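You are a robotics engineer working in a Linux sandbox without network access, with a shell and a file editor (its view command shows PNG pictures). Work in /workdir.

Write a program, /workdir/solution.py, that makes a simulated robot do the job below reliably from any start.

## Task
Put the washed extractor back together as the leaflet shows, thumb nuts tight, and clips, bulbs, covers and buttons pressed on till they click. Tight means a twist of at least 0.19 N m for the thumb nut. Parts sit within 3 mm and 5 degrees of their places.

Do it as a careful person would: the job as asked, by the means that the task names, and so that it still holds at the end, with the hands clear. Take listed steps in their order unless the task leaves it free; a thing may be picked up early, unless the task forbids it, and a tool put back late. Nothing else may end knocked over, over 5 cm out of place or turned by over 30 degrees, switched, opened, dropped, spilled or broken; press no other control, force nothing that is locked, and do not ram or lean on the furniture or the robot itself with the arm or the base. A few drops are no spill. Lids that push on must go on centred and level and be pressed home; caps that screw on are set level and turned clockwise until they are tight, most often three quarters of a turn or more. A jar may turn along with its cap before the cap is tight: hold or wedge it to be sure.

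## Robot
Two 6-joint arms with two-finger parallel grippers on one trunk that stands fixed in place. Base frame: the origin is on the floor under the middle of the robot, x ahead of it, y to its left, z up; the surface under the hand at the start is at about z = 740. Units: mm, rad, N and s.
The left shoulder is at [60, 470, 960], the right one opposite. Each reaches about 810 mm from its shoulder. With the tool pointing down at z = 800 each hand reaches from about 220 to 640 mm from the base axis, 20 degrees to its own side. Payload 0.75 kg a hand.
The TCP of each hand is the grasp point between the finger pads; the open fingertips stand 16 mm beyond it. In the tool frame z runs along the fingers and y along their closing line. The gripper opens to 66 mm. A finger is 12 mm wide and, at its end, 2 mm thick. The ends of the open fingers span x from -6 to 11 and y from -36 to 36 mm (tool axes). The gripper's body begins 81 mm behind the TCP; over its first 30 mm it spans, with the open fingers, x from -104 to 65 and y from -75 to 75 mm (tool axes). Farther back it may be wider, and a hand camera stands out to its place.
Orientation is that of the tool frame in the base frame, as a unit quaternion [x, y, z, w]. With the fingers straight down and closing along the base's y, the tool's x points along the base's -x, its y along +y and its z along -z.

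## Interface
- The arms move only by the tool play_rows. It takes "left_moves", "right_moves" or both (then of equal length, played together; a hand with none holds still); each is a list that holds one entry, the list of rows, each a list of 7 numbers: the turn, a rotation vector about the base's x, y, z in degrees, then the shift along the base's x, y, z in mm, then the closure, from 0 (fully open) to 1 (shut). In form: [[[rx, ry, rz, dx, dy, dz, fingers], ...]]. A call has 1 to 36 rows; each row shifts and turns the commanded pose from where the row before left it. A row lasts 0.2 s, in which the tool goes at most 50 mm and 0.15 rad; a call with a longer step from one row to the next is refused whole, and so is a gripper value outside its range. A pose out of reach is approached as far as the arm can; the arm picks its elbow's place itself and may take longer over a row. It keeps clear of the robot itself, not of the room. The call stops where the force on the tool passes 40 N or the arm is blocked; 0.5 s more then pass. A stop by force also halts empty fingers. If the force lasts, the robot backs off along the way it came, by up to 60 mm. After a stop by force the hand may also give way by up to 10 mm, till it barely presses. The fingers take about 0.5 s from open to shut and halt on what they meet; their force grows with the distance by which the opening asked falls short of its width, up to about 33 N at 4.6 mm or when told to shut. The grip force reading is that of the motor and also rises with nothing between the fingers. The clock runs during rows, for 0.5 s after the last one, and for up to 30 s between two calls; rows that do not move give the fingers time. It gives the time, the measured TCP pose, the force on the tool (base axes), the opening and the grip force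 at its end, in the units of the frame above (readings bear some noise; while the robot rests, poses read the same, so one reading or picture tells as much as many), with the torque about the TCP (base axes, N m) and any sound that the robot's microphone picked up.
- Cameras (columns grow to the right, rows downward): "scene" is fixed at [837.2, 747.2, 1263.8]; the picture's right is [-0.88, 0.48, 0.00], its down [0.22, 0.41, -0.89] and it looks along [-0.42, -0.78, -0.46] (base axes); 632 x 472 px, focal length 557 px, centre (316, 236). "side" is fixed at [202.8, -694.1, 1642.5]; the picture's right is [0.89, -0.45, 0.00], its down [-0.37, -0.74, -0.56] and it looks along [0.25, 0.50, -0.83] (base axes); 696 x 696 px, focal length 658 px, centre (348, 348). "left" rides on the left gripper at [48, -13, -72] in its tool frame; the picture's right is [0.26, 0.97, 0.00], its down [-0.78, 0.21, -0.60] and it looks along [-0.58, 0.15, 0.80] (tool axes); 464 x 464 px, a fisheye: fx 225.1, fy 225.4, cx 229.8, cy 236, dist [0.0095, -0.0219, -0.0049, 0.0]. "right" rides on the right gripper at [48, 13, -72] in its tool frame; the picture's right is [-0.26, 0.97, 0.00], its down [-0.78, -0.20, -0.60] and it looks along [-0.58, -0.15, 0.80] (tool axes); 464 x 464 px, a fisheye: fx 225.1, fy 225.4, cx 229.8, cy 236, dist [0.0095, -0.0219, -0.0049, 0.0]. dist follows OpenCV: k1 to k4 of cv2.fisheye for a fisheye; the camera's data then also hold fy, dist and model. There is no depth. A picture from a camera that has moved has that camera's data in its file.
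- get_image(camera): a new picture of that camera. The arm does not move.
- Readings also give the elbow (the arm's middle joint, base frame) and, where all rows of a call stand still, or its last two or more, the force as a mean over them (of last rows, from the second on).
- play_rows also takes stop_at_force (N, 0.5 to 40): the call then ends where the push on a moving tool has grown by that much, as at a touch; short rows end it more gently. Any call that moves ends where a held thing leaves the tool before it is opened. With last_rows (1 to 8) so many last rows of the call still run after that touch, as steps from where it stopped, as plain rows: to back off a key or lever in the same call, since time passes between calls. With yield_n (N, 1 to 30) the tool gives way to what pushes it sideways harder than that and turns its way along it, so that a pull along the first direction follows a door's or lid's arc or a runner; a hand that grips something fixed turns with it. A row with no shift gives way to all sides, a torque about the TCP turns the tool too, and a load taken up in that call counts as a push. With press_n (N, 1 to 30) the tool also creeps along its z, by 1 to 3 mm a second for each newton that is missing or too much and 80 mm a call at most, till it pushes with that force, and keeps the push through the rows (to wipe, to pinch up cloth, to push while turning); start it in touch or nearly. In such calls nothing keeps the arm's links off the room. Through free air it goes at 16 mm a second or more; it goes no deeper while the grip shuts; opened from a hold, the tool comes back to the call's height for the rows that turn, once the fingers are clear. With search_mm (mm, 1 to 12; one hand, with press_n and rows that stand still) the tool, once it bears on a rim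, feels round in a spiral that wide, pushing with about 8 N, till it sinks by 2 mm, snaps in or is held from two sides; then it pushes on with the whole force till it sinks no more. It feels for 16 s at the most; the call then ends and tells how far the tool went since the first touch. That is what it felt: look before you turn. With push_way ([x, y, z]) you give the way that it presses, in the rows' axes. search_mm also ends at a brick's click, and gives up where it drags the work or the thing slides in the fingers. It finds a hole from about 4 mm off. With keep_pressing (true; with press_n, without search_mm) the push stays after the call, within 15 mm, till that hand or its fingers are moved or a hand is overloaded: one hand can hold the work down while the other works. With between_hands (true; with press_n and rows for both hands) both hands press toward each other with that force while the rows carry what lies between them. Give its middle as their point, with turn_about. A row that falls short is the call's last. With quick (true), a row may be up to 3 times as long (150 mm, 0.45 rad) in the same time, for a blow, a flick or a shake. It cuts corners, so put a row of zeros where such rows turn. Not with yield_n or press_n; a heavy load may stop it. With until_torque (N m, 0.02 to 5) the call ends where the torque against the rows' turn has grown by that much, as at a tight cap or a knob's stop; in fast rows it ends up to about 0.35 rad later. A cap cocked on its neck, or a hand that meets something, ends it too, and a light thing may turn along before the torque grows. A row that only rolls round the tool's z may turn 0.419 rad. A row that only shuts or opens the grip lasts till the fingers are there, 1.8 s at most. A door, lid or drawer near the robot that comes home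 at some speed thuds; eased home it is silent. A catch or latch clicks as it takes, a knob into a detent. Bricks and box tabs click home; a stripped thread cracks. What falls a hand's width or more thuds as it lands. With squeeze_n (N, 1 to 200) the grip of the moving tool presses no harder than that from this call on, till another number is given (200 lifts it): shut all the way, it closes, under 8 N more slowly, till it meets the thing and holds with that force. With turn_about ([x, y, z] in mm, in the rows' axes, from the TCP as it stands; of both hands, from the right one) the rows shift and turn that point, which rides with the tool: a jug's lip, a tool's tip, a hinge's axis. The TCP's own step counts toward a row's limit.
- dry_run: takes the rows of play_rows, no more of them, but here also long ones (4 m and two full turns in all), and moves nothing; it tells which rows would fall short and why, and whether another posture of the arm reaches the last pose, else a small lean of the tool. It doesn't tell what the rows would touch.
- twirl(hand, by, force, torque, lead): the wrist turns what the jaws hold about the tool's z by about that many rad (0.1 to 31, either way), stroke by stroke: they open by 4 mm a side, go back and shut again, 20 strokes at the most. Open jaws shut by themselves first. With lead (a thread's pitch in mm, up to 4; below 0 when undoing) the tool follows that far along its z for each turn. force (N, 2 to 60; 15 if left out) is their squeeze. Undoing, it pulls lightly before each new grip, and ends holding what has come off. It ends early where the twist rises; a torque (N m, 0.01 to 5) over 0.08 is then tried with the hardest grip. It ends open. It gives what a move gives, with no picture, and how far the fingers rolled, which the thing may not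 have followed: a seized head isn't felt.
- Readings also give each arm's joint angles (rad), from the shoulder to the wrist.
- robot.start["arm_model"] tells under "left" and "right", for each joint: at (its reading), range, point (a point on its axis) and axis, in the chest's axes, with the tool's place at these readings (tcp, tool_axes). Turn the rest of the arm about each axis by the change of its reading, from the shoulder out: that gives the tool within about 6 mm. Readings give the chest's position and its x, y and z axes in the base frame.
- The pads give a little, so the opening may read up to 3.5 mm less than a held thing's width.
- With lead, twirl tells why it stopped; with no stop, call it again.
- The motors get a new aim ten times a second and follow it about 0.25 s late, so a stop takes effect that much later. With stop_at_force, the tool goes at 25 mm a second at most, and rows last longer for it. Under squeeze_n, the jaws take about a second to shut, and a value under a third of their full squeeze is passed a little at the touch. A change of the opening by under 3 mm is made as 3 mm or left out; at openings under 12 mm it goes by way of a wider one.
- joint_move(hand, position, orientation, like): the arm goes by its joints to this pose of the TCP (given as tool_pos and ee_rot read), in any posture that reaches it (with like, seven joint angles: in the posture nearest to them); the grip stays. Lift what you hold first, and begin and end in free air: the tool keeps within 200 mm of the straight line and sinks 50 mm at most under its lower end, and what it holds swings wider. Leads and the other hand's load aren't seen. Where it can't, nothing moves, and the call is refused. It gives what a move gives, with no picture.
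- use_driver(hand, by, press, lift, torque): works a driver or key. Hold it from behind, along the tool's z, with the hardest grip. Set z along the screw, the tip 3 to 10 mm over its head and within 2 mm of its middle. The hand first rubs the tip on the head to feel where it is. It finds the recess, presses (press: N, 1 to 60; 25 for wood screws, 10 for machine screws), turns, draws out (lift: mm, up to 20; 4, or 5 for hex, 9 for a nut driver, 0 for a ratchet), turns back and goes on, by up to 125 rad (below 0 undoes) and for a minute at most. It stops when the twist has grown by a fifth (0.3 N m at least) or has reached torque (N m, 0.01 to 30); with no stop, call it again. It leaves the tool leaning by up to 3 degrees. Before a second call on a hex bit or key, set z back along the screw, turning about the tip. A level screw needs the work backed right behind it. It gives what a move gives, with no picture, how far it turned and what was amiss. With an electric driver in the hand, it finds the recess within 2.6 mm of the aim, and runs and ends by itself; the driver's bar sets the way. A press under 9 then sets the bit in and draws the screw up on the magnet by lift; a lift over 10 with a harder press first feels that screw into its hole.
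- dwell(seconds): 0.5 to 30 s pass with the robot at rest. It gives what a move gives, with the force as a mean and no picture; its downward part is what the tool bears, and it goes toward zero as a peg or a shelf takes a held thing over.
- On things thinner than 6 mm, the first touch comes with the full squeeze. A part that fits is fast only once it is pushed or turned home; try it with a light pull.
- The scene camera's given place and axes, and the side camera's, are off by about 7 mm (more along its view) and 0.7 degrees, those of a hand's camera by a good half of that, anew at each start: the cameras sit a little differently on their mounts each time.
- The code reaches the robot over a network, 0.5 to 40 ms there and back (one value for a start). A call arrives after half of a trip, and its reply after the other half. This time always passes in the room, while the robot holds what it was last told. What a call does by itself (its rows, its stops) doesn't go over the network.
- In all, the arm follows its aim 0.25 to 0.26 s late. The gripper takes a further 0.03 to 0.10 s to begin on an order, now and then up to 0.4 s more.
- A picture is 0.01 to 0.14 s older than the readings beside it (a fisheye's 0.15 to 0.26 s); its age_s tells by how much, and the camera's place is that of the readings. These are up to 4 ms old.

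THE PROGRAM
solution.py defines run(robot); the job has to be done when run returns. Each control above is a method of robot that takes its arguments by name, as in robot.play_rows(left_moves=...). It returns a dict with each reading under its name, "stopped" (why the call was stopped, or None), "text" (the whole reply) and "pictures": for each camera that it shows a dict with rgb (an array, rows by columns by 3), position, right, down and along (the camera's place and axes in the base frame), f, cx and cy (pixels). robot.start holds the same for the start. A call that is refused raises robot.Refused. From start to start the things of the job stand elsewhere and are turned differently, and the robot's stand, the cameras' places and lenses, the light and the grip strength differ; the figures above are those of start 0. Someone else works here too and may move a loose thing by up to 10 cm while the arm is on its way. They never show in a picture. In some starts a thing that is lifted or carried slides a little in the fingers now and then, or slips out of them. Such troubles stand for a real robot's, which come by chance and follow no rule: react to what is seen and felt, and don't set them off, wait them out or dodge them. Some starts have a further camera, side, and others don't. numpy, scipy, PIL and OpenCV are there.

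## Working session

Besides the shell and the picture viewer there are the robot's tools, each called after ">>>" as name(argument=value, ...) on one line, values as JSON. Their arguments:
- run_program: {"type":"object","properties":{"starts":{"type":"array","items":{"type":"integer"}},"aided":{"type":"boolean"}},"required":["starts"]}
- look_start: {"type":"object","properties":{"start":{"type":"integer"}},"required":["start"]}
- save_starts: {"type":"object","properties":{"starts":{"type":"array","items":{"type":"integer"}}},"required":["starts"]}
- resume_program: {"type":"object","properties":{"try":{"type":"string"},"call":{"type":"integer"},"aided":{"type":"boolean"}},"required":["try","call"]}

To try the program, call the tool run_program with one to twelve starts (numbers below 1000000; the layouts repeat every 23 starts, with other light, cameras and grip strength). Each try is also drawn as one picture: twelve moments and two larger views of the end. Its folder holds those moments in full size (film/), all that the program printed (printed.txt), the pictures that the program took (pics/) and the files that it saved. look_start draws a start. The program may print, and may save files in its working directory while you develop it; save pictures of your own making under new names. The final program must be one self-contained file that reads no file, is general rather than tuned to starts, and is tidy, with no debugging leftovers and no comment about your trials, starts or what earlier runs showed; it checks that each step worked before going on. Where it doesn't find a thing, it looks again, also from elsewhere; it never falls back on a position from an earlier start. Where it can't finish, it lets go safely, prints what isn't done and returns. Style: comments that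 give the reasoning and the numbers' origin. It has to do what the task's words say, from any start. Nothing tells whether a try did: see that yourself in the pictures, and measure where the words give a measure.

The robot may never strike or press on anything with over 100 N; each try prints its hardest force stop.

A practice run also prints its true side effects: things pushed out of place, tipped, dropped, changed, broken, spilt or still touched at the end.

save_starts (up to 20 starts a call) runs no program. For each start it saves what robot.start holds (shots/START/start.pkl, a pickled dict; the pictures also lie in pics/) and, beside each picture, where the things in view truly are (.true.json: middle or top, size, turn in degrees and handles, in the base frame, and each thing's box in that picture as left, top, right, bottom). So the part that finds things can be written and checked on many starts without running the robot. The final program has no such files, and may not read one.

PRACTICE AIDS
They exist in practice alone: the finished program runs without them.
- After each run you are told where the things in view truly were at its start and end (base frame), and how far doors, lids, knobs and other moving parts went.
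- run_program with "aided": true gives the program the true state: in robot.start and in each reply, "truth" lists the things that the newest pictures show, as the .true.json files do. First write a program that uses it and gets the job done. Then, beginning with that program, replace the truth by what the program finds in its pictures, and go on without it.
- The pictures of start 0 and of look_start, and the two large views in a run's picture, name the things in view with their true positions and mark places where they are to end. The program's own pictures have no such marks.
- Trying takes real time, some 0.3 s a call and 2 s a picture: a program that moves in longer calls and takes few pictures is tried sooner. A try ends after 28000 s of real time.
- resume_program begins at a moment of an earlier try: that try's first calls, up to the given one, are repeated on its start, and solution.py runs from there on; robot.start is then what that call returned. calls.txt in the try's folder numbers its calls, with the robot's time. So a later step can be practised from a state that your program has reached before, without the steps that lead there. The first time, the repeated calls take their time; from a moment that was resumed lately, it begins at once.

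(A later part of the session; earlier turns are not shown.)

```bash
cd /workdir; ls; wc -l src/*.py
```

```text
data
dev
pics
runs
shots
solution.py
src
start0
tools
v
   201 src/10_geometry.py
   254 src/20_picture.py
    90 src/30_body.py
   234 src/35_parts.py
   226 src/40_arm.py
    72 src/60_survey.py
   117 src/65_scene.py
   205 src/70_plan.py
   272 src/72_planner.py
    32 src/75_steps.py
   313 src/80_carry.py
   221 src/90_job.py
  2237 total
```

```bash
cd /workdir; cat src/10_geometry.py src/40_arm.py
```

```text
import copy
import dataclasses
import functools
import itertools

import cv2
import numpy as np
from scipy.optimize import least_squares
from scipy.spatial.transform import Rotation

# ----------------------------------------------------------------------------------------------
# Poses (4 x 4, mm) and the arm's kinematics
# ----------------------------------------------------------------------------------------------

DEG = np.pi / 180
UP = np.array([0.0, 0.0, 1.0])


def rot_x(a):
    c, s = np.cos(a), np.sin(a)
    return np.array([[1, 0, 0], [0, c, -s], [0, s, c]])


def rot_y(a):
    c, s = np.cos(a), np.sin(a)
    return np.array([[c, 0, s], [0, 1, 0], [-s, 0, c]])


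def rot_z(a):
    c, s = np.cos(a), np.sin(a)
    return np.array([[c, -s, 0], [s, c, 0], [0, 0, 1]])


def to_rotvec(R):
    return Rotation.from_matrix(R).as_rotvec()


def from_rotvec(v):
    return cv2.Rodrigues(np.array(v, float))[0]


def pose(R=None, p=(0, 0, 0)):
    T = np.eye(4)
    T[:3, 3] = p
    if R is not None:
        T[:3, :3] = R
    return T


def inverse(T):
    return pose(T[:3, :3].T, -T[:3, :3].T @ T[:3, 3])


def apply(T, points):
    return np.asarray(points, float) @ T[:3, :3].T + T[:3, 3]


def shifted(T, d):
    return pose(T[:3, :3], T[:3, 3] + d)


def raised(T, height):
    return shifted(T, height * UP)


def turned(T, R, about):
    """T after the base-frame rotation R about a point."""
    return pose(R @ T[:3, :3], about + R @ (T[:3, 3] - about))


def small(x):
    """The pose of a shift and a rotation vector."""
    return pose(from_rotvec(x[3:]), x[:3])


def gap(A, B):
    """Shift and rotation vector from A to B, in A's own axes."""
    D = inverse(A) @ B
    return np.r_[D[:3, 3], to_rotvec(D[:3, :3])]


def norm(v):
    return float(np.linalg.norm(v))


def wrap(a, period=2 * np.pi):
    return (a + period / 2) % period - period / 2


def yaw_of(T):
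    return np.arctan2(T[1, 0], T[0, 0])


def lean_of(T):
    return np.arccos(np.clip(T[2, 2], -1, 1))


def tool_axes(heading, tilt):
    """Closing line level; the fingers point down and, by tilt, toward the heading."""
    return rot_z(heading) @ rot_y(np.pi - tilt)


def toward(heading):
    return np.array([np.cos(heading), np.sin(heading), 0.0])


def heading_of(T):
    return np.arctan2(-T[0, 1], T[1, 1])


class Kinematics:
    """Waist, shoulder, elbow and a roll-pitch-roll wrist; all sizes from the robot's arm_model."""

    def __init__(self, model, chest):
        real = [0, 1, 3, 4, 5, 6]  # the third of the seven listed joints does not move
        points, at = np.array(model["point"]) + chest, np.array(model["at"])
        self.limits = np.array(model["range"])[real]
        self.shoulder = points[1]
        self.sense = np.sign(model["axis"][0][2])  # one arm is the mirror image of the other
        upper = points[3] - points[1]
        self.upper, self.fore = norm(upper), norm(points[5] - points[3])
        self.hand = norm(model["tcp"] + chest - points[5])
        out = rot_z(self.sense * at[0])[:, 0]
        self.bend = np.arctan2(upper @ out, upper[2]) - at[1]  # the upper arm is cranked

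    def links(self, q):
        """The tool's pose, the joints' axes and a point on each."""
        s = self.sense
        waist = rot_z(s * q[0])
        elbow = self.shoulder + waist @ rot_y(q[1] + self.bend)[:, 2] * self.upper
        fore = waist @ rot_y(q[1] + q[2])
        wrist = elbow + fore[:, 2] * self.fore
        rolled = fore @ rot_z(s * q[3])
        R = rolled @ rot_y(q[4]) @ rot_z(s * q[5])
        axes = [s * UP, waist[:, 1], waist[:, 1], s * fore[:, 2], rolled[:, 1], s * R[:, 2]]
        points = [self.shoulder, self.shoulder, elbow, wrist, wrist, wrist]
        return pose(R, wrist + R[:, 2] * self.hand), np.array(axes), np.array(points)

    def forward(self, q):
        return self.links(q)[0]

    def jacobian(self, q, point):
        _, axes, points = self.links(q)
        return np.vstack([np.cross(axes, point - points).T, axes.T])

    def wrist(self, T):
        return T[..., :3, 3] - T[..., :3, 2] * self.hand - self.shoulder

    def bearing(self, p):
        return np.arctan2(p[1] - self.shoulder[1], p[0] - self.shoulder[0])

    def solve(self, T):
        """Joint angles with the elbow up, for a pose or a stack of them. A pose too far away gives
        the stretched arm."""
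        (x, y, z), a, b, s = self.wrist(T).T, self.upper, self.fore, self.sense
        bearing = np.arctan2(y, x)
        elbow = np.arccos(np.clip((x * x + y * y + z * z - a * a - b * b) / (2 * a * b), -1, 1))
        lift = np.arctan2(np.hypot(x, y), z) - np.arctan2(b * np.sin(elbow), a + b * np.cos(elbow))
        cb, sb, cp, sp = np.cos(bearing), np.sin(bearing), np.cos(lift + elbow), np.sin(lift + elbow)
        forearm = np.array([[cb * cp, sb * cp, -sp], [-sb, cb, 0 * cb], [cb * sp, sb * sp, cp]])
        M = np.einsum("ij...,...jk->ik...", forearm, T[..., :3, :3])
        return np.array([s * bearing, lift - self.bend, elbow + self.bend, s * np.arctan2(M[1, 2], M[0, 2]),
                         np.arccos(np.clip(M[2, 2], -1, 1)), s * np.arctan2(M[2, 1], -M[2, 0])]).T

    def reach_left(self, T):
        """How many mm farther out the wrist could go: till the arm is stretched or, low down, till
        the shoulder is at its end (a degree of it is worth 3 mm there)."""
        return np.minimum(self.upper + self.fore - 3 - np.linalg.norm(self.wrist(T), axis=-1),
                          3 * ((self.limits[1, 1] - self.solve(T).T[1]) / DEG - 1.5))

    def spare(self, T):
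        """The reach left; below 0 for a pose to keep out of. Near a straight wrist the arm flips
        it, and the last joint needs room to turn."""
        q = self.solve(T).T / DEG
        return np.where((14 < q[4]) & (q[4] < 118) & (abs(q[3]) < 115) & (abs(q[5]) < 167) & (q[2] < 170), self.reach_left(T), -1.0)

    def straight(self, A, B, step=25.0):
        """Poses along a line from A to B, without A."""
        d, w = B[:3, 3] - A[:3, 3], to_rotvec(B[:3, :3] @ A[:3, :3].T)
        n = int(max(norm(d) / step, norm(w) / 0.1)) + 1
        return [pose(from_rotvec(w * t) @ A[:3, :3], A[:3, 3] + d * t) for t in np.arange(1, n + 1) / n]

    def swing(self, A, B):
        """Poses from A to B, without A, with the wrist going round the shoulder. Such a way stays
        in reach, keeps a held part level and never winds the last joint past its end."""
        ends, tilts = [], []
        for T in (A, B):
            w = self.wrist(T)
            bearing = np.arctan2(w[1], w[0])
            ends.append(np.array([np.hypot(w[0], w[1]), w[2], bearing, wrap(heading_of(T) - bearing)]))
            tilts.append(rot_z(-heading_of(T)) @ T[:3, :3])
        change, tip = ends[1] - ends[0], to_rotvec(tilts[1] @ tilts[0].T)
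        turn = np.hypot(change[2] + change[3], norm(tip))
        length = norm([change[0], change[1], change[2] * max(ends[0][0], ends[1][0])]) + self.hand * norm(tip)
        n, out = int(max(length / 35, turn / 0.12)) + 1, []
        for t in np.arange(1, n + 1) / n:
            r, z, bearing, roll = ends[0] + t * change
            R = rot_z(bearing + roll) @ from_rotvec(tip * t) @ tilts[0]
            out.append(pose(R, self.shoulder + [r * np.cos(bearing), r * np.sin(bearing), z] + R[:, 2] * self.hand))
        return out

# ----------------------------------------------------------------------------------------------
# One arm: readings, pictures and motion
# ----------------------------------------------------------------------------------------------

FULL_OPENING = 66.0
PAD = np.array([4.0, 0.0, 12.0])  # the point of the tool that is brought onto a part's axis
SQUEEZE = 30  # N, a little under the gripper's full force
STIFFNESS = 1000 * np.array([43, 265, 227, 10.4, 37, 10.4])  # of the joints in N mm a radian, from how a pushing tool gives way
# A finger in the tool frame, y counted outward from its pad: two convex pieces, and three edges
# of its outline with the background on their left. Measured in the hand cameras' pictures.
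BLADE = np.array([(-0.8, 0, 16), (9, 0, 16), (9, 2, 16), (-0.8, 2, 16), (-21, 6, -40), (18, 23, -30), (18, 5, -30),
                  (-29, 10, -64), (14, 28, -52)])
KNUCKLE = np.array([(x, y, z) for y in (6, 28) for x, z in ((20, -37), (25, -43), (27, -49), (15, -78), (-27, -75))])
FINGER_EDGES = np.vstack([line((-15.1, 4.0, -23.2), (-0.8, 0, 16), 2.5), line((-0.8, 0, 16), (9, 0, 16), 1),
                          line((9, 2, 16), (14.5, 14.3, -11.6), 2.5)])


def both_fingers(points, opening):
    one = points + [0, opening / 2, 0]
    return one, one * [1, -1, 1]


class Arm:
    def __init__(self, robot, name):
        self.robot, self.name, self.side = robot, name, 1 if name == "left" else -1
        start = robot.start
        self.kin = Kinematics(start["arm_model"][name], np.array(start["chest position"]).round())
        self.offsets = np.zeros(6)  # true joint angles less the read ones
        self.slack = np.zeros(6)  # where in its dead band each joint's command stands
        self.load = np.zeros(6)  # how much farther it stands, to make the tool push
        self.closure, self.sounds = 0.0, ""
        self.failed = []  # tool poses at which something went wrong
        self.cast = np.ones(3, np.float32)
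        heading = self.side * 5 * DEG  # parked high over its own side, out of the other arm's way
        self.parking = pose(tool_axes(heading, 0), self.kin.shoulder + 330 * toward(heading) + 30 * UP)
        self.read(start)
        self.given_mount = inverse(self.kin.forward(self.q)) @ Picture(start["pictures"][name]).given
        self.mount = self.given_mount.copy()  # the camera's true pose in the tool frame

    def read(self, reply):
        name = self.name
        self.q = self.kin.solve(pose(Rotation.from_quat(reply[name + "_ee_rot"]).as_matrix(), reply[name + "_tool_pos"]))
        self.width = reply[name + "_width"]
        self.force = np.array(reply[name + "_wrist_force"])
        self.reply = reply
        self.sounds += "".join(text for text in reply["text"].splitlines() if text.startswith("heard"))

    @property
    def pose(self):
        return self.kin.forward(self.q + self.offsets)

    # ---- pictures

    def look(self):
        self.read(self.robot.dwell(seconds=0.6))  # a picture is up to 0.26 s old, and the arm creeps on after a move
        return self.develop(Picture(self.robot.get_image(camera=self.name)["pictures"][self.name]))

    def develop(self, picture, margin=2):
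        """Give a picture its true pose and strike out the fingers, with a margin in pixels."""
        if not hasattr(picture, "q"):
            picture.q, picture.width = self.kin.solve(picture.given @ inverse(self.given_mount)), self.width
        picture.tool = self.kin.forward(picture.q + self.offsets)
        picture.pose, picture.cast = picture.tool @ self.mount, self.cast
        covered = np.zeros_like(picture.disc)
        covered[415:] = 1  # the gripper's rail
        for piece in (*both_fingers(BLADE, picture.width), *both_fingers(KNUCKLE, picture.width)):
            P = apply(inverse(self.mount), piece)
            P = P[cv2.convexHull((P[:, :2] / np.maximum(P[:, 2:], 1)).astype(np.float32), returnPoints=False)[:, 0]]
            border = np.linspace(P, np.roll(P, -1, 0), 6, endpoint=False, axis=1).reshape(-1, 3)
            cv2.fillPoly(covered, [np.round(picture.project(border)).astype(np.int32)], 1)
        picture.free = picture.disc & (1 - cv2.dilate(covered, np.ones((2 * margin + 1,) * 2, np.uint8)))
        return picture

    def fit_fingers(self, pictures):
        """Where the open fingers stand before the camera. In the mean of many pictures they alone
        stay sharp. The mount is off by some millimetres, but hardly turned."""
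        view, mean = copy.copy(pictures[0]), np.mean([p.pale() for p in pictures], 0)
        view.pose, view.free = self.given_mount, view.disc
        one = FINGER_EDGES + [0, view.width / 2, 0, 0, 0, 0]
        edges = [(np.vstack([one, one * [1, -1, 1, -1, 1, -1]]), mean)]
        fits = [Fit(view, pose(p=shift), lambda T: edges, (14, 10, 7, 5, 3, 2, 2), pose(), [5] * 3 + [0.2 * DEG] * 3)
                for shift in np.vstack([np.zeros(3), 5 * np.eye(3), -5 * np.eye(3)])]
        return max(fits, key=lambda fit: fit.support)

    # ---- motion

    def play(self, rows, **options):
        self.read(self.robot.play_rows(**{self.name + "_moves": [rows]}, **options))
        return self.reply

    def still(self, count):
        return [[0, 0, 0, 0, 0, 0, self.closure]] * count

    def rows(self, A, B):
        shift, turn = B[:3, 3] - A[:3, 3], to_rotvec(B[:3, :3] @ A[:3, :3].T)
        n = int(max(norm(shift) / 49, norm(turn) / 0.148)) + 1  # a row may go 50 mm and 0.15 rad
        return [[*(turn / DEG / n).tolist(), *(shift / n).tolist(), self.closure]] * n

    def dead_band(self):
        """Half the angle by which a joint's command can move before friction lets the joint
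        follow, as slow ramps show it; the shoulder's grows with its load."""
        reach = norm(self.kin.wrist(self.pose)[:2])
        return np.array([0.25, np.interp(reach, (300, 560), (0.55, 0.85)), 0.25, 0.06, 0.06, 0.2]) * DEG

    def drive(self, goals, rest=1, forces=None, **options):
        """Take the arm through true joint angles, pushing with a force at each if any is given;
        tells whether it got through. Each joint's command runs ahead of the joint by its dead
        band, so that the joint turns round when the path does; that of a joint which is to stay
        goes to the middle of the band, where small errors don't move it."""
        band, start, q, slack, rows = self.dead_band(), self.q, self.q + self.load, self.slack, []
        if forces is not None:
            goals = [goal + self.kin.jacobian(goal, apply(self.kin.forward(goal), PAD))[:3].T @ force / STIFFNESS for goal, force in zip(goals, forces)]
        command = self.kin.forward(q + slack)
        for goal in np.array(goals) - self.offsets:
            slack = np.where(np.abs(goal - q) > 0.05 * DEG, np.sign(goal - q) * np.maximum(band, slack * np.sign(goal - q)), 0.6 * slack)
            q, target = goal, self.kin.forward(goal + slack)
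            rows += self.rows(command, target)
            command = target
        rows += self.still(rest)
        for first in range(0, len(rows), 36):
            if self.play(rows[first:first + 36], **options)["stopped"]:
                self.slack = self.load = np.zeros(6)  # after a stop the command is the measured pose
                return False
        self.load = (q - self.q) * (forces is not None)
        stuck = (np.abs(self.q - start) < 0.12 * DEG) & (forces is None)
        self.slack = np.where(stuck, np.clip(slack + q - self.q, -2 * band, 2 * band), np.clip(slack, -band, band))
        return True

    def follow(self, path, **options):
        return self.drive([self.kin.solve(T) for T in path], **options)

    def line(self, T, step=25.0, **options):
        return self.follow(self.kin.straight(self.pose, T, step), **options)

    def swing(self, T, **options):
        return self.follow(self.kin.swing(self.pose, T), **options)

    def steer(self, T, point, **options):
        """A short move that brings a point of the tool to where it would be at T. The waist and
        the shoulder stick most, so the wrist takes up small errors by leaning a little."""
        now = self.pose
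        rise = (apply(T, point) - apply(now, point))[2]
        base = raised(now, rise) if abs(rise) > 1.5 else now
        error = np.r_[apply(T, point) - apply(base, point), to_rotvec(T[:3, :3] @ base[:3, :3].T)]
        if norm(error[:3]) > 4 or norm(error[3:]) > 2 * DEG:
            return self.line(T, 12, **options)
        q = self.kin.solve(base)
        weights = 1 / np.array([0.25, 0.25, 0.7, 1.2 * DEG, 1.2 * DEG, 0.5 * DEG])
        ease = np.array([0.15, 0.3 if abs(rise) > 3 else 0.1, 0.5, 2, 2, 1]) * DEG
        A = weights[:, None] * self.kin.jacobian(q, apply(base, point)) * ease
        step = ease * np.linalg.solve(A.T @ A + np.eye(6), A.T @ (weights * error))
        return self.drive(np.linspace(self.q + self.offsets, q + step, int(abs(rise) / 10) + 2)[1:], **options)

    def settle(self, T, point, within=1.0, tries=4):
        """Correct by the readings until the point is within so many mm sideways, twice that in height."""
        for _ in range(tries):
            near = norm((apply(T, point) - apply(self.pose, point)) * [1, 1, 0.5]) < within and norm(gap(self.pose, T)[3:]) < 1.5 * DEG
            if near or not self.steer(T, point):
                break

    def press(self, force):
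        """Push straight down with so many N. Merely aiming lower would also push sideways, as hard
        as downward when the hand leans."""
        self.drive([self.q + self.offsets] * 8, 3, np.linspace(0, -force * UP, 9)[1:])

    def relax(self):
        """Stop pushing, or the hand would drop when it opens. The joints' friction keeps a few N up."""
        self.play(self.rows(self.kin.forward(self.q + self.slack + self.load), self.kin.forward(self.q)) + self.still(1))
        self.slack = self.load = np.zeros(6)

    def feel(self, span):
        """Push down lightly, feeling round for a hole within so many mm."""
        if not self.play(self.still(5), press_n=8, push_way=[0, 0, -1], search_mm=span)["stopped"]:
            self.play(self.still(5), press_n=1, push_way=[0, 0, -1])
        self.slack = self.load = np.zeros(6)

    def preset(self, opening):
        """The opening for the moves to come."""
        self.closure = float(np.clip(1 - opening / FULL_OPENING, 0, 1))

    def open(self, opening, rest=3):
        self.preset(opening)
        self.play(self.still(rest))

    def shut(self, squeeze=SQUEEZE):
        self.preset(0)
        self.play(self.still(4), squeeze_n=squeeze)

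    def within_reach(self, T, spare=24):
        """T, drawn toward the shoulder as far as needed."""
        while self.kin.reach_left(T) < spare:
            T = shifted(T, -4 * toward(self.kin.bearing(T[:3, 3])))
        return T

    @property
    def parked(self):
        return norm(gap(self.pose, self.parking)[:3]) < 40

    def park(self):
        if not self.parked:
            self.swing(self.parking)


def calibrate(arms, views, fingers, body):
    """Joint offsets, camera mounts and the body's pose that explain the views, each an arm, a
    picture and the body's pose in the camera. The spreads are what the readings are off by."""
    noise = np.array([0.6] * 3 + [0.15 * DEG] * 3)
    spread = np.array([1, 1, 1, 2.5, 2.5, 2.5]) * DEG
    units = np.array([1, 1, 1, DEG, DEG, DEG])

    def adopt(x):
        for arm, own in zip(arms, x[4:].reshape(2, 12)):
            arm.offsets = own[:6] * spread
            arm.mount = inverse(fingers[arm].pose @ small(own[6:] * units)) @ arm.given_mount
        return pose(rot_z(yaw_of(body) + x[3] * DEG), [*(body[:2, 3] + x[:2]), TABLE + BODY_HEIGHT + x[2]])

    def misfit(x):
        back = inverse(adopt(x))
        out = [gap(inverse(M), back @ arm.kin.forward(p.q + arm.offsets) @ arm.mount) / noise for arm, p, M in views]
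        for arm, own in zip(arms, x[4:].reshape(2, 12)):
            out += [own[:6], (own[6:] * units) @ np.linalg.cholesky(fingers[arm].information)]
        return np.concatenate(out + [x[:4] / [50, 50, 3, 10]])

    return adopt(least_squares(misfit, np.zeros(28), loss="soft_l1", f_scale=2).x)
```

```bash
cd /workdir; cat src/80_carry.py
```

```text
# ----------------------------------------------------------------------------------------------
# Handling one part
# ----------------------------------------------------------------------------------------------

class Setback(Exception):
    """Something didn't work out; the hands are empty and the step can be planned anew."""


class GiveUp(Exception):
    """The job can't be finished."""


class Carry:
    """One move of a part: picked up, brought along, and set down or put into its seat."""

    def __init__(self, job, part, move):
        self.job, self.scene, self.part, self.kind = job, job.scene, part, part.kind
        self.move, self.arm, self.seat = move, move.arm, move.seat
        self.body = job.scene.body  # as this arm sees it, which makes up for the errors of its readings
        self.hold = None  # the part's pose in the tool frame
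        self.bias = np.zeros(3)  # added to the aim after the part has caught on one side of its seat

    # ---- taking

    def find(self, span):
        """Look for the loose part within so many mm of where it was last seen, then round about."""
        part, picture, things = self.part, self.arm.look(), self.scene.things(self.part)
        turns = [a + b for a in range(-20, 21, 10) for b in (0, 180)] if is_lying(part.pose) else range(-10, 11, 5)
        seen = fit_resting(picture, self.kind, part.pose, things, span, turns, leeway=3)
        if seen.merit < 0.6:
            others = [p for p in self.scene.loose if p is not part and p.kind is self.kind]
            near = [s for s in detect(picture, [self.kind], part.middle, 160, things) if s.merit > 0.45 and not any(overlap(s, p) for p in others)]
            seen = max([seen, *near], key=lambda s: s.merit)
        before, now = part.pose, aligned(self.kind, seen.pose, part.pose)
        note(self.arm, picture, "find", (self.kind, seen.pose), merit=seen.merit, moved=gap(before, now))
        if seen.merit < 0.35:
            self.arm.failed.append(self.move.pick.tool)
            self.job.lose(part, part.middle, "isn't where it was")
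        part.pose = now
        if norm(gap(before, now) * [1, 1, 1, 60, 60, 60]) > 14:
            raise Setback(f"the {self.kind.name} has moved")

    def pick(self):
        arm, part, grip = self.arm, self.part, self.move.pick
        aim = inverse(part.pose) @ grip.tool
        arm.preset(grip.opening)
        self.job.travel(arm, raised(grip.tool, 75))
        self.find(12)
        arm.line(raised(part.pose @ aim, 28))
        arm.settle(raised(part.pose @ aim, 28), PAD, 3.0, 1)
        self.find(6)
        self.close_on(part.pose @ aim)
        self.taken_at = arm.pose
        arm.line(raised(arm.pose, 26))
        self.check_hold()

    def take_in_place(self, z):
        """Grip the part where it stands in its seat, at this height."""
        arm, grip = self.arm, self.move.pick
        arm.preset(grip.opening)
        self.job.travel(arm, raised(grip.tool, 35))
        self.inspect(z)
        tool = self.body @ self.seat.at(z) @ inverse(self.move.goal) @ grip.tool
        arm.steer(raised(tool, 15), PAD)
        self.close_on(tool, self.body @ self.seat.at(z))

    def close_on(self, tool, T=None):
        """Grip the part, which is at T or where it was last seen."""
        arm, grip = self.arm, self.move.pick
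        arm.steer(tool, PAD)
        arm.settle(tool, PAD, 1.0, 3)
        straightened = turned(self.part.pose if T is None else T, rot_z(grip.askew), apply(tool, PAD))
        self.hold = inverse(tool) @ straightened
        self.hold[[0, 2], 3] = (inverse(arm.pose) @ straightened)[[0, 2], 3]  # the pads centre it along y
        missed = norm(apply(tool, PAD) - apply(arm.pose, PAD))
        if missed < 5:
            arm.shut()
        note(arm, None, "grip", off=gap(tool, arm.pose), missed=missed, width=arm.width, want=grip.width)
        if missed >= 5 or not -5 < arm.width - grip.width < 2 + 12 * abs(grip.askew):  # the pads give by up to 3.5 mm
            arm.failed.append(grip.tool)
            self.let_go(grip.opening)
            raise Setback(f"no good grip on the {self.kind.name}")

    def check_hold(self):
        if self.arm.width < 0.5 * self.move.pick.width:
            self.job.lose(self.part, apply(self.arm.pose, PAD), "slipped out")

    def let_go(self, opening):
        self.arm.open(opening)
        self.arm.line(raised(self.arm.pose, 35))

    # ---- carrying

    def bring(self, tool):
        self.job.travel(self.arm, tool, apply(self.hold, self.kind.rims[::3, :3]), self.part)
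        self.check_hold()

    def look(self):
        """The part's pose in the fingers and the body's, from one picture; gives the angle by
        which the part has pivoted since the last look."""
        picture, before = self.arm.look(), self.hold
        fit = fit_held(picture, self.kind, picture.tool @ before, apply(picture.tool, PAD), [(BODY, self.body)])
        self.hold = inverse(picture.tool) @ fit.pose
        turn = to_rotvec(self.hold[:3, :3] @ before[:3, :3].T)
        note(self.arm, picture, "sight", (self.kind, fit.pose), held=fit.support, slid=np.r_[apply(self.hold @ inverse(before), PAD) - PAD, turn], w=self.arm.width)
        if self.seat:
            self.body = self.job.see_body(picture, [(self.kind.solids, fit.pose)] + self.scene.covers(self.part))
        return abs(turn[1])

    def allows(self, tool):
        """Whether the hand can get to a pose that differs from the planned one."""
        points = hand_cloud(round(self.move.pick.width))[0]
        return self.arm.kin.spare(tool) >= 0 and self.scene.obstacles(self.part).room(apply(tool, points), -1) >= 0

    def set_down(self, planned, goal, opening):
        """Leave the part at a resting place; level, if the hand can lean as that needs."""
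        arm, middle = self.arm, (0, 0, self.kind.height / 2)
        self.bring(raised(planned, 30))
        self.look()
        tool = aligned(self.kind, goal, planned @ self.hold) @ inverse(self.hold)
        if not self.allows(tool):
            tool = shifted(planned, apply(goal, middle) - apply(planned @ self.hold, middle))
            tool = raised(tool, apply(goal, self.kind.rims[:, :3])[:, 2].min() - apply(tool @ self.hold, self.kind.rims[:, :3])[:, 2].min())
        arm.steer(raised(tool, 8), PAD)
        arm.settle(raised(tool, 8), PAD, 2.0, 1)
        for _ in range(2):  # a little too low, so that the part doesn't drop when the fingers open
            arm.steer(raised(tool, -2), PAD)
        note(arm, None, "rest", off=gap(tool, arm.pose), lean=np.degrees(gap(planned, tool)[3:]))
        self.check_hold()
        self.part.pose = shifted(goal, (apply(arm.pose @ self.hold, middle) - apply(goal, middle)) * [1, 1, 0])
        self.let_go(opening)

    # ---- fitting

    def tool_at(self, z):
        seat = shifted(self.body @ self.seat.at(z), self.bias)
        return aligned(self.kind, seat, self.move.place.tool @ self.hold) @ inverse(self.hold)

    def offset(self):
        """The foot's offset from the seat's axis and its height over the top face, by the readings."""
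        return (inverse(self.body @ self.seat.at(0)) @ self.arm.pose @ self.hold)[:3, 3]

    def aim(self, z, within=None, tries=0):
        if self.arm.steer(self.tool_at(z), self.hold[:3, 3], rest=2):
            self.arm.settle(self.tool_at(z), self.hold[:3, 3], within, tries)
        self.check_hold()

    def lower(self, depth):
        """Go down step by step, steering, till the part is at a depth or stops; tells which."""
        z = self.offset()[2]
        while z > depth + 1.5:
            before, aim = z, max(z - (10 if z < self.seat.mouth - 11 else 5), depth - 1.5)
            self.aim(aim)
            z = self.offset()[2]
            note(self.arm, None, "lower", at=self.offset())
            if before - z < min(2.5, 0.5 * (before - aim)):
                break
        return z < depth + 2

    def caught(self):
        """Whether one end of a wide part has caught on its seat's rim. The hand doesn't feel that,
        as the part pivots in the fingers. The next aim is then nearer to the other end."""
        if self.kind.radius < 25 or self.look() < 2.5 * DEG:
            return False
        away = (self.arm.pose @ self.hold)[:3, 2] * [1, 1, 0]
        self.bias = self.bias + 1.5 * away / (norm(away) + 1e-9)
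        return True

    def offer(self):
        """From over the seat, put the part in; tells whether it went in."""
        arm, seat = self.arm, self.seat
        depth = seat.rest + self.move.place.lift
        self.aim(seat.mouth + 3, 0.8, 4)
        note(arm, None, "offered", at=self.offset(), bias=self.bias)
        self.lower(max(depth, seat.mouth - 5))
        if self.caught():
            return False
        if not self.lower(depth) or self.kind is NUT:  # a nut has to sit square on its thread
            arm.feel(3)
            self.check_hold()
            note(arm, None, "searched", at=self.offset())
            if self.offset()[2] < seat.mouth - 3:
                self.lower(depth)
        if self.clicked:
            return True
        if self.caught():
            return False
        off = self.offset()
        return seat.depth - 4 < off[2] < depth + 2.5 and norm(off[:2]) < 4.5

    def insert(self):
        """Tells whether the part went into its seat."""
        arm, seat = self.arm, self.seat
        self.bring(self.tool_at(seat.mouth + 30))
        self.look()
        arm.sounds = ""
        for attempt in range(4):
            if attempt:
                arm.line(raised(arm.pose, seat.mouth + 10 - self.offset()[2]))
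            if not self.allows(self.tool_at(seat.rest + self.move.place.lift)):
                break
            self.aim(seat.mouth + 12, 2.0, 2)
            self.look()
            if self.offer():
                return True
        arm.failed.append(self.move.place.tool)
        return False

    @property
    def clicked(self):
        return self.arm.sounds.rfind("snap") > self.arm.sounds.rfind("pop")

    def press_home(self):
        """Push fits take up to 30 N; the joints' friction eats a few."""
        for force in (20, 27, 33):
            if not self.clicked:
                self.arm.press(force)
                note(self.arm, None, "pressed", by=force, at=self.offset(), F=self.arm.force, w=self.arm.width)
        self.arm.relax()
        note(self.arm, None, "relaxed", at=self.offset(), F=self.arm.force)

    def inspect(self, z):
        """See the part in its seat, at about this height; gives the height seen, or None if the
        part doesn't sit there."""
        picture, kind, seat = self.arm.look(), self.kind, self.seat
        others = self.scene.covers(self.part)
        self.body = self.job.see_body(picture, [(kind.solids, self.body @ seat.at(z))] + others)
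        guess, edges = self.body @ seat.at(z), kind.edges(picture, [(BODY, self.body)] + others, kind not in PALE)
        fit = Fit(picture, guess, edges, (6, 4, 3, 2), guess, [1, 1, 4, 0.01, 0.01, 0.02], doubt=0.3)
        height = (inverse(self.body) @ fit.pose)[2, 3]
        note(self.arm, picture, "inspect", (kind, fit.pose), self.body, at=gap(guess, fit.pose)[:3], want=float(z), sup=fit.support, n=fit.count, truth=guess)
        return height if fit.support > 0.3 else None


class Screwing(Carry):
    """Turning a thumb nut down, stroke by stroke. Its thread has a pitch of 1 mm and six turns."""

    def __init__(self, job, nut, sweep, seat):
        super().__init__(job, nut, Move(sweep.arm, Grip(0, None, 0), Grip(0, None, 0), None, seat))
        self.sweep, self.z, self.heading = sweep, seat.rest, sweep.high
        self.hold = inverse(grasp(NUT, 0, sweep.tilt))

    def tool(self, heading, z):
        return pose(rot_z(heading * DEG), apply(self.body, (*self.seat.place, z))) @ inverse(self.hold)

    def turn_to(self, heading, push=0.0):
        count = int(abs(heading - self.heading) / 8) + 2
        self.arm.follow([self.tool(h, self.z - push) for h in np.linspace(self.heading, heading, count)[1:]])
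        self.heading = heading

    def stroke(self, high, low):
        """Clockwise from one heading to another; gives the twist that is left at the end."""
        arm = self.arm
        self.turn_to(high)
        arm.settle(self.tool(high, self.z), PAD, 0.8, 2)
        before = self.offset()
        arm.shut()
        start = self.twist()
        self.z = max(self.seat.depth, self.z - (high - low) / 360)
        self.turn_to(low, 1.0)
        twist = self.twist()
        note(arm, None, "stroke", by=high - low, before=before, after=self.offset(), start=start, twist=twist, F=arm.force, w=arm.width, truth=self.body @ self.seat.at(0))
        arm.open(Sweep.OPENING, 2)
        note(arm, None, "free", twist=self.twist())
        return twist

    def twist(self):
        """The torque on the hand about the nut's axis, N m."""
        arm = self.arm
        lever = (arm.pose[:3, 3] - apply(self.body, (*self.seat.place, 0))) / 1000
        return arm.reply[arm.name + "_wrist_torque"][2] + np.cross(lever, arm.force)[2]

    def tighten(self):
        arm, sweep, seat = self.arm, self.sweep, self.seat
        arm.preset(Sweep.OPENING)
        self.job.travel(arm, raised(self.tool(sweep.high, self.z), 35))
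        self.inspect(self.z)
        arm.steer(raised(self.tool(sweep.high, self.z), 15), PAD)
        arm.steer(self.tool(sweep.high, self.z), PAD)
        middle, done = (sweep.high + sweep.low) / 2, 0.0
        while done < 7 * 360:
            half = min(sweep.high - middle, max(22.5, (5.6 * 360 - done) / 2))
            self.stroke(middle + half, middle - half)
            done += 2 * half
        self.let_go(Sweep.OPENING)
        self.inspect(seat.depth)


class Pulling(Carry):
    """Sliding the body over the table by the knob of its guard."""

    def slide(self, shift):
        """The arm is too soft to follow a line under load, so the force that it takes is fed
        forward, and corrected by how far each step gets."""
        arm, way, force = self.arm, shift / norm(shift), 6.0
        self.take_in_place(self.seat.depth)
        start = arm.pose
        for _ in range(int(norm(shift) / 2) + 10):
            gone = (arm.pose[:3, 3] - start[:3, 3]) @ way
            if gone > norm(shift) - 3:
                break
            ahead = shifted(start, (gone + 20) * way)
            target = shifted(ahead, 0.7 * (arm.pose[:3, 3] - ahead[:3, 3]) * [1, 1, 0])
            arm.drive([arm.kin.solve(target)], 0, [force * way])
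            step = (arm.pose[:3, 3] - start[:3, 3]) @ way - gone
            note(arm, None, "pull", force=force, step=step, off=arm.pose[:3, 3] - start[:3, 3], turn=np.degrees(gap(start, arm.pose)[3:]), F=arm.force)
            force = np.clip(force + 0.25 * (6 - step), 0, 20)
        arm.relax()
        self.body = self.scene.body = shifted(self.body, (arm.pose[:3, 3] - start[:3, 3]) * [1, 1, 0])
        self.let_go(self.move.pick.opening)
        self.inspect(self.seat.depth)
```

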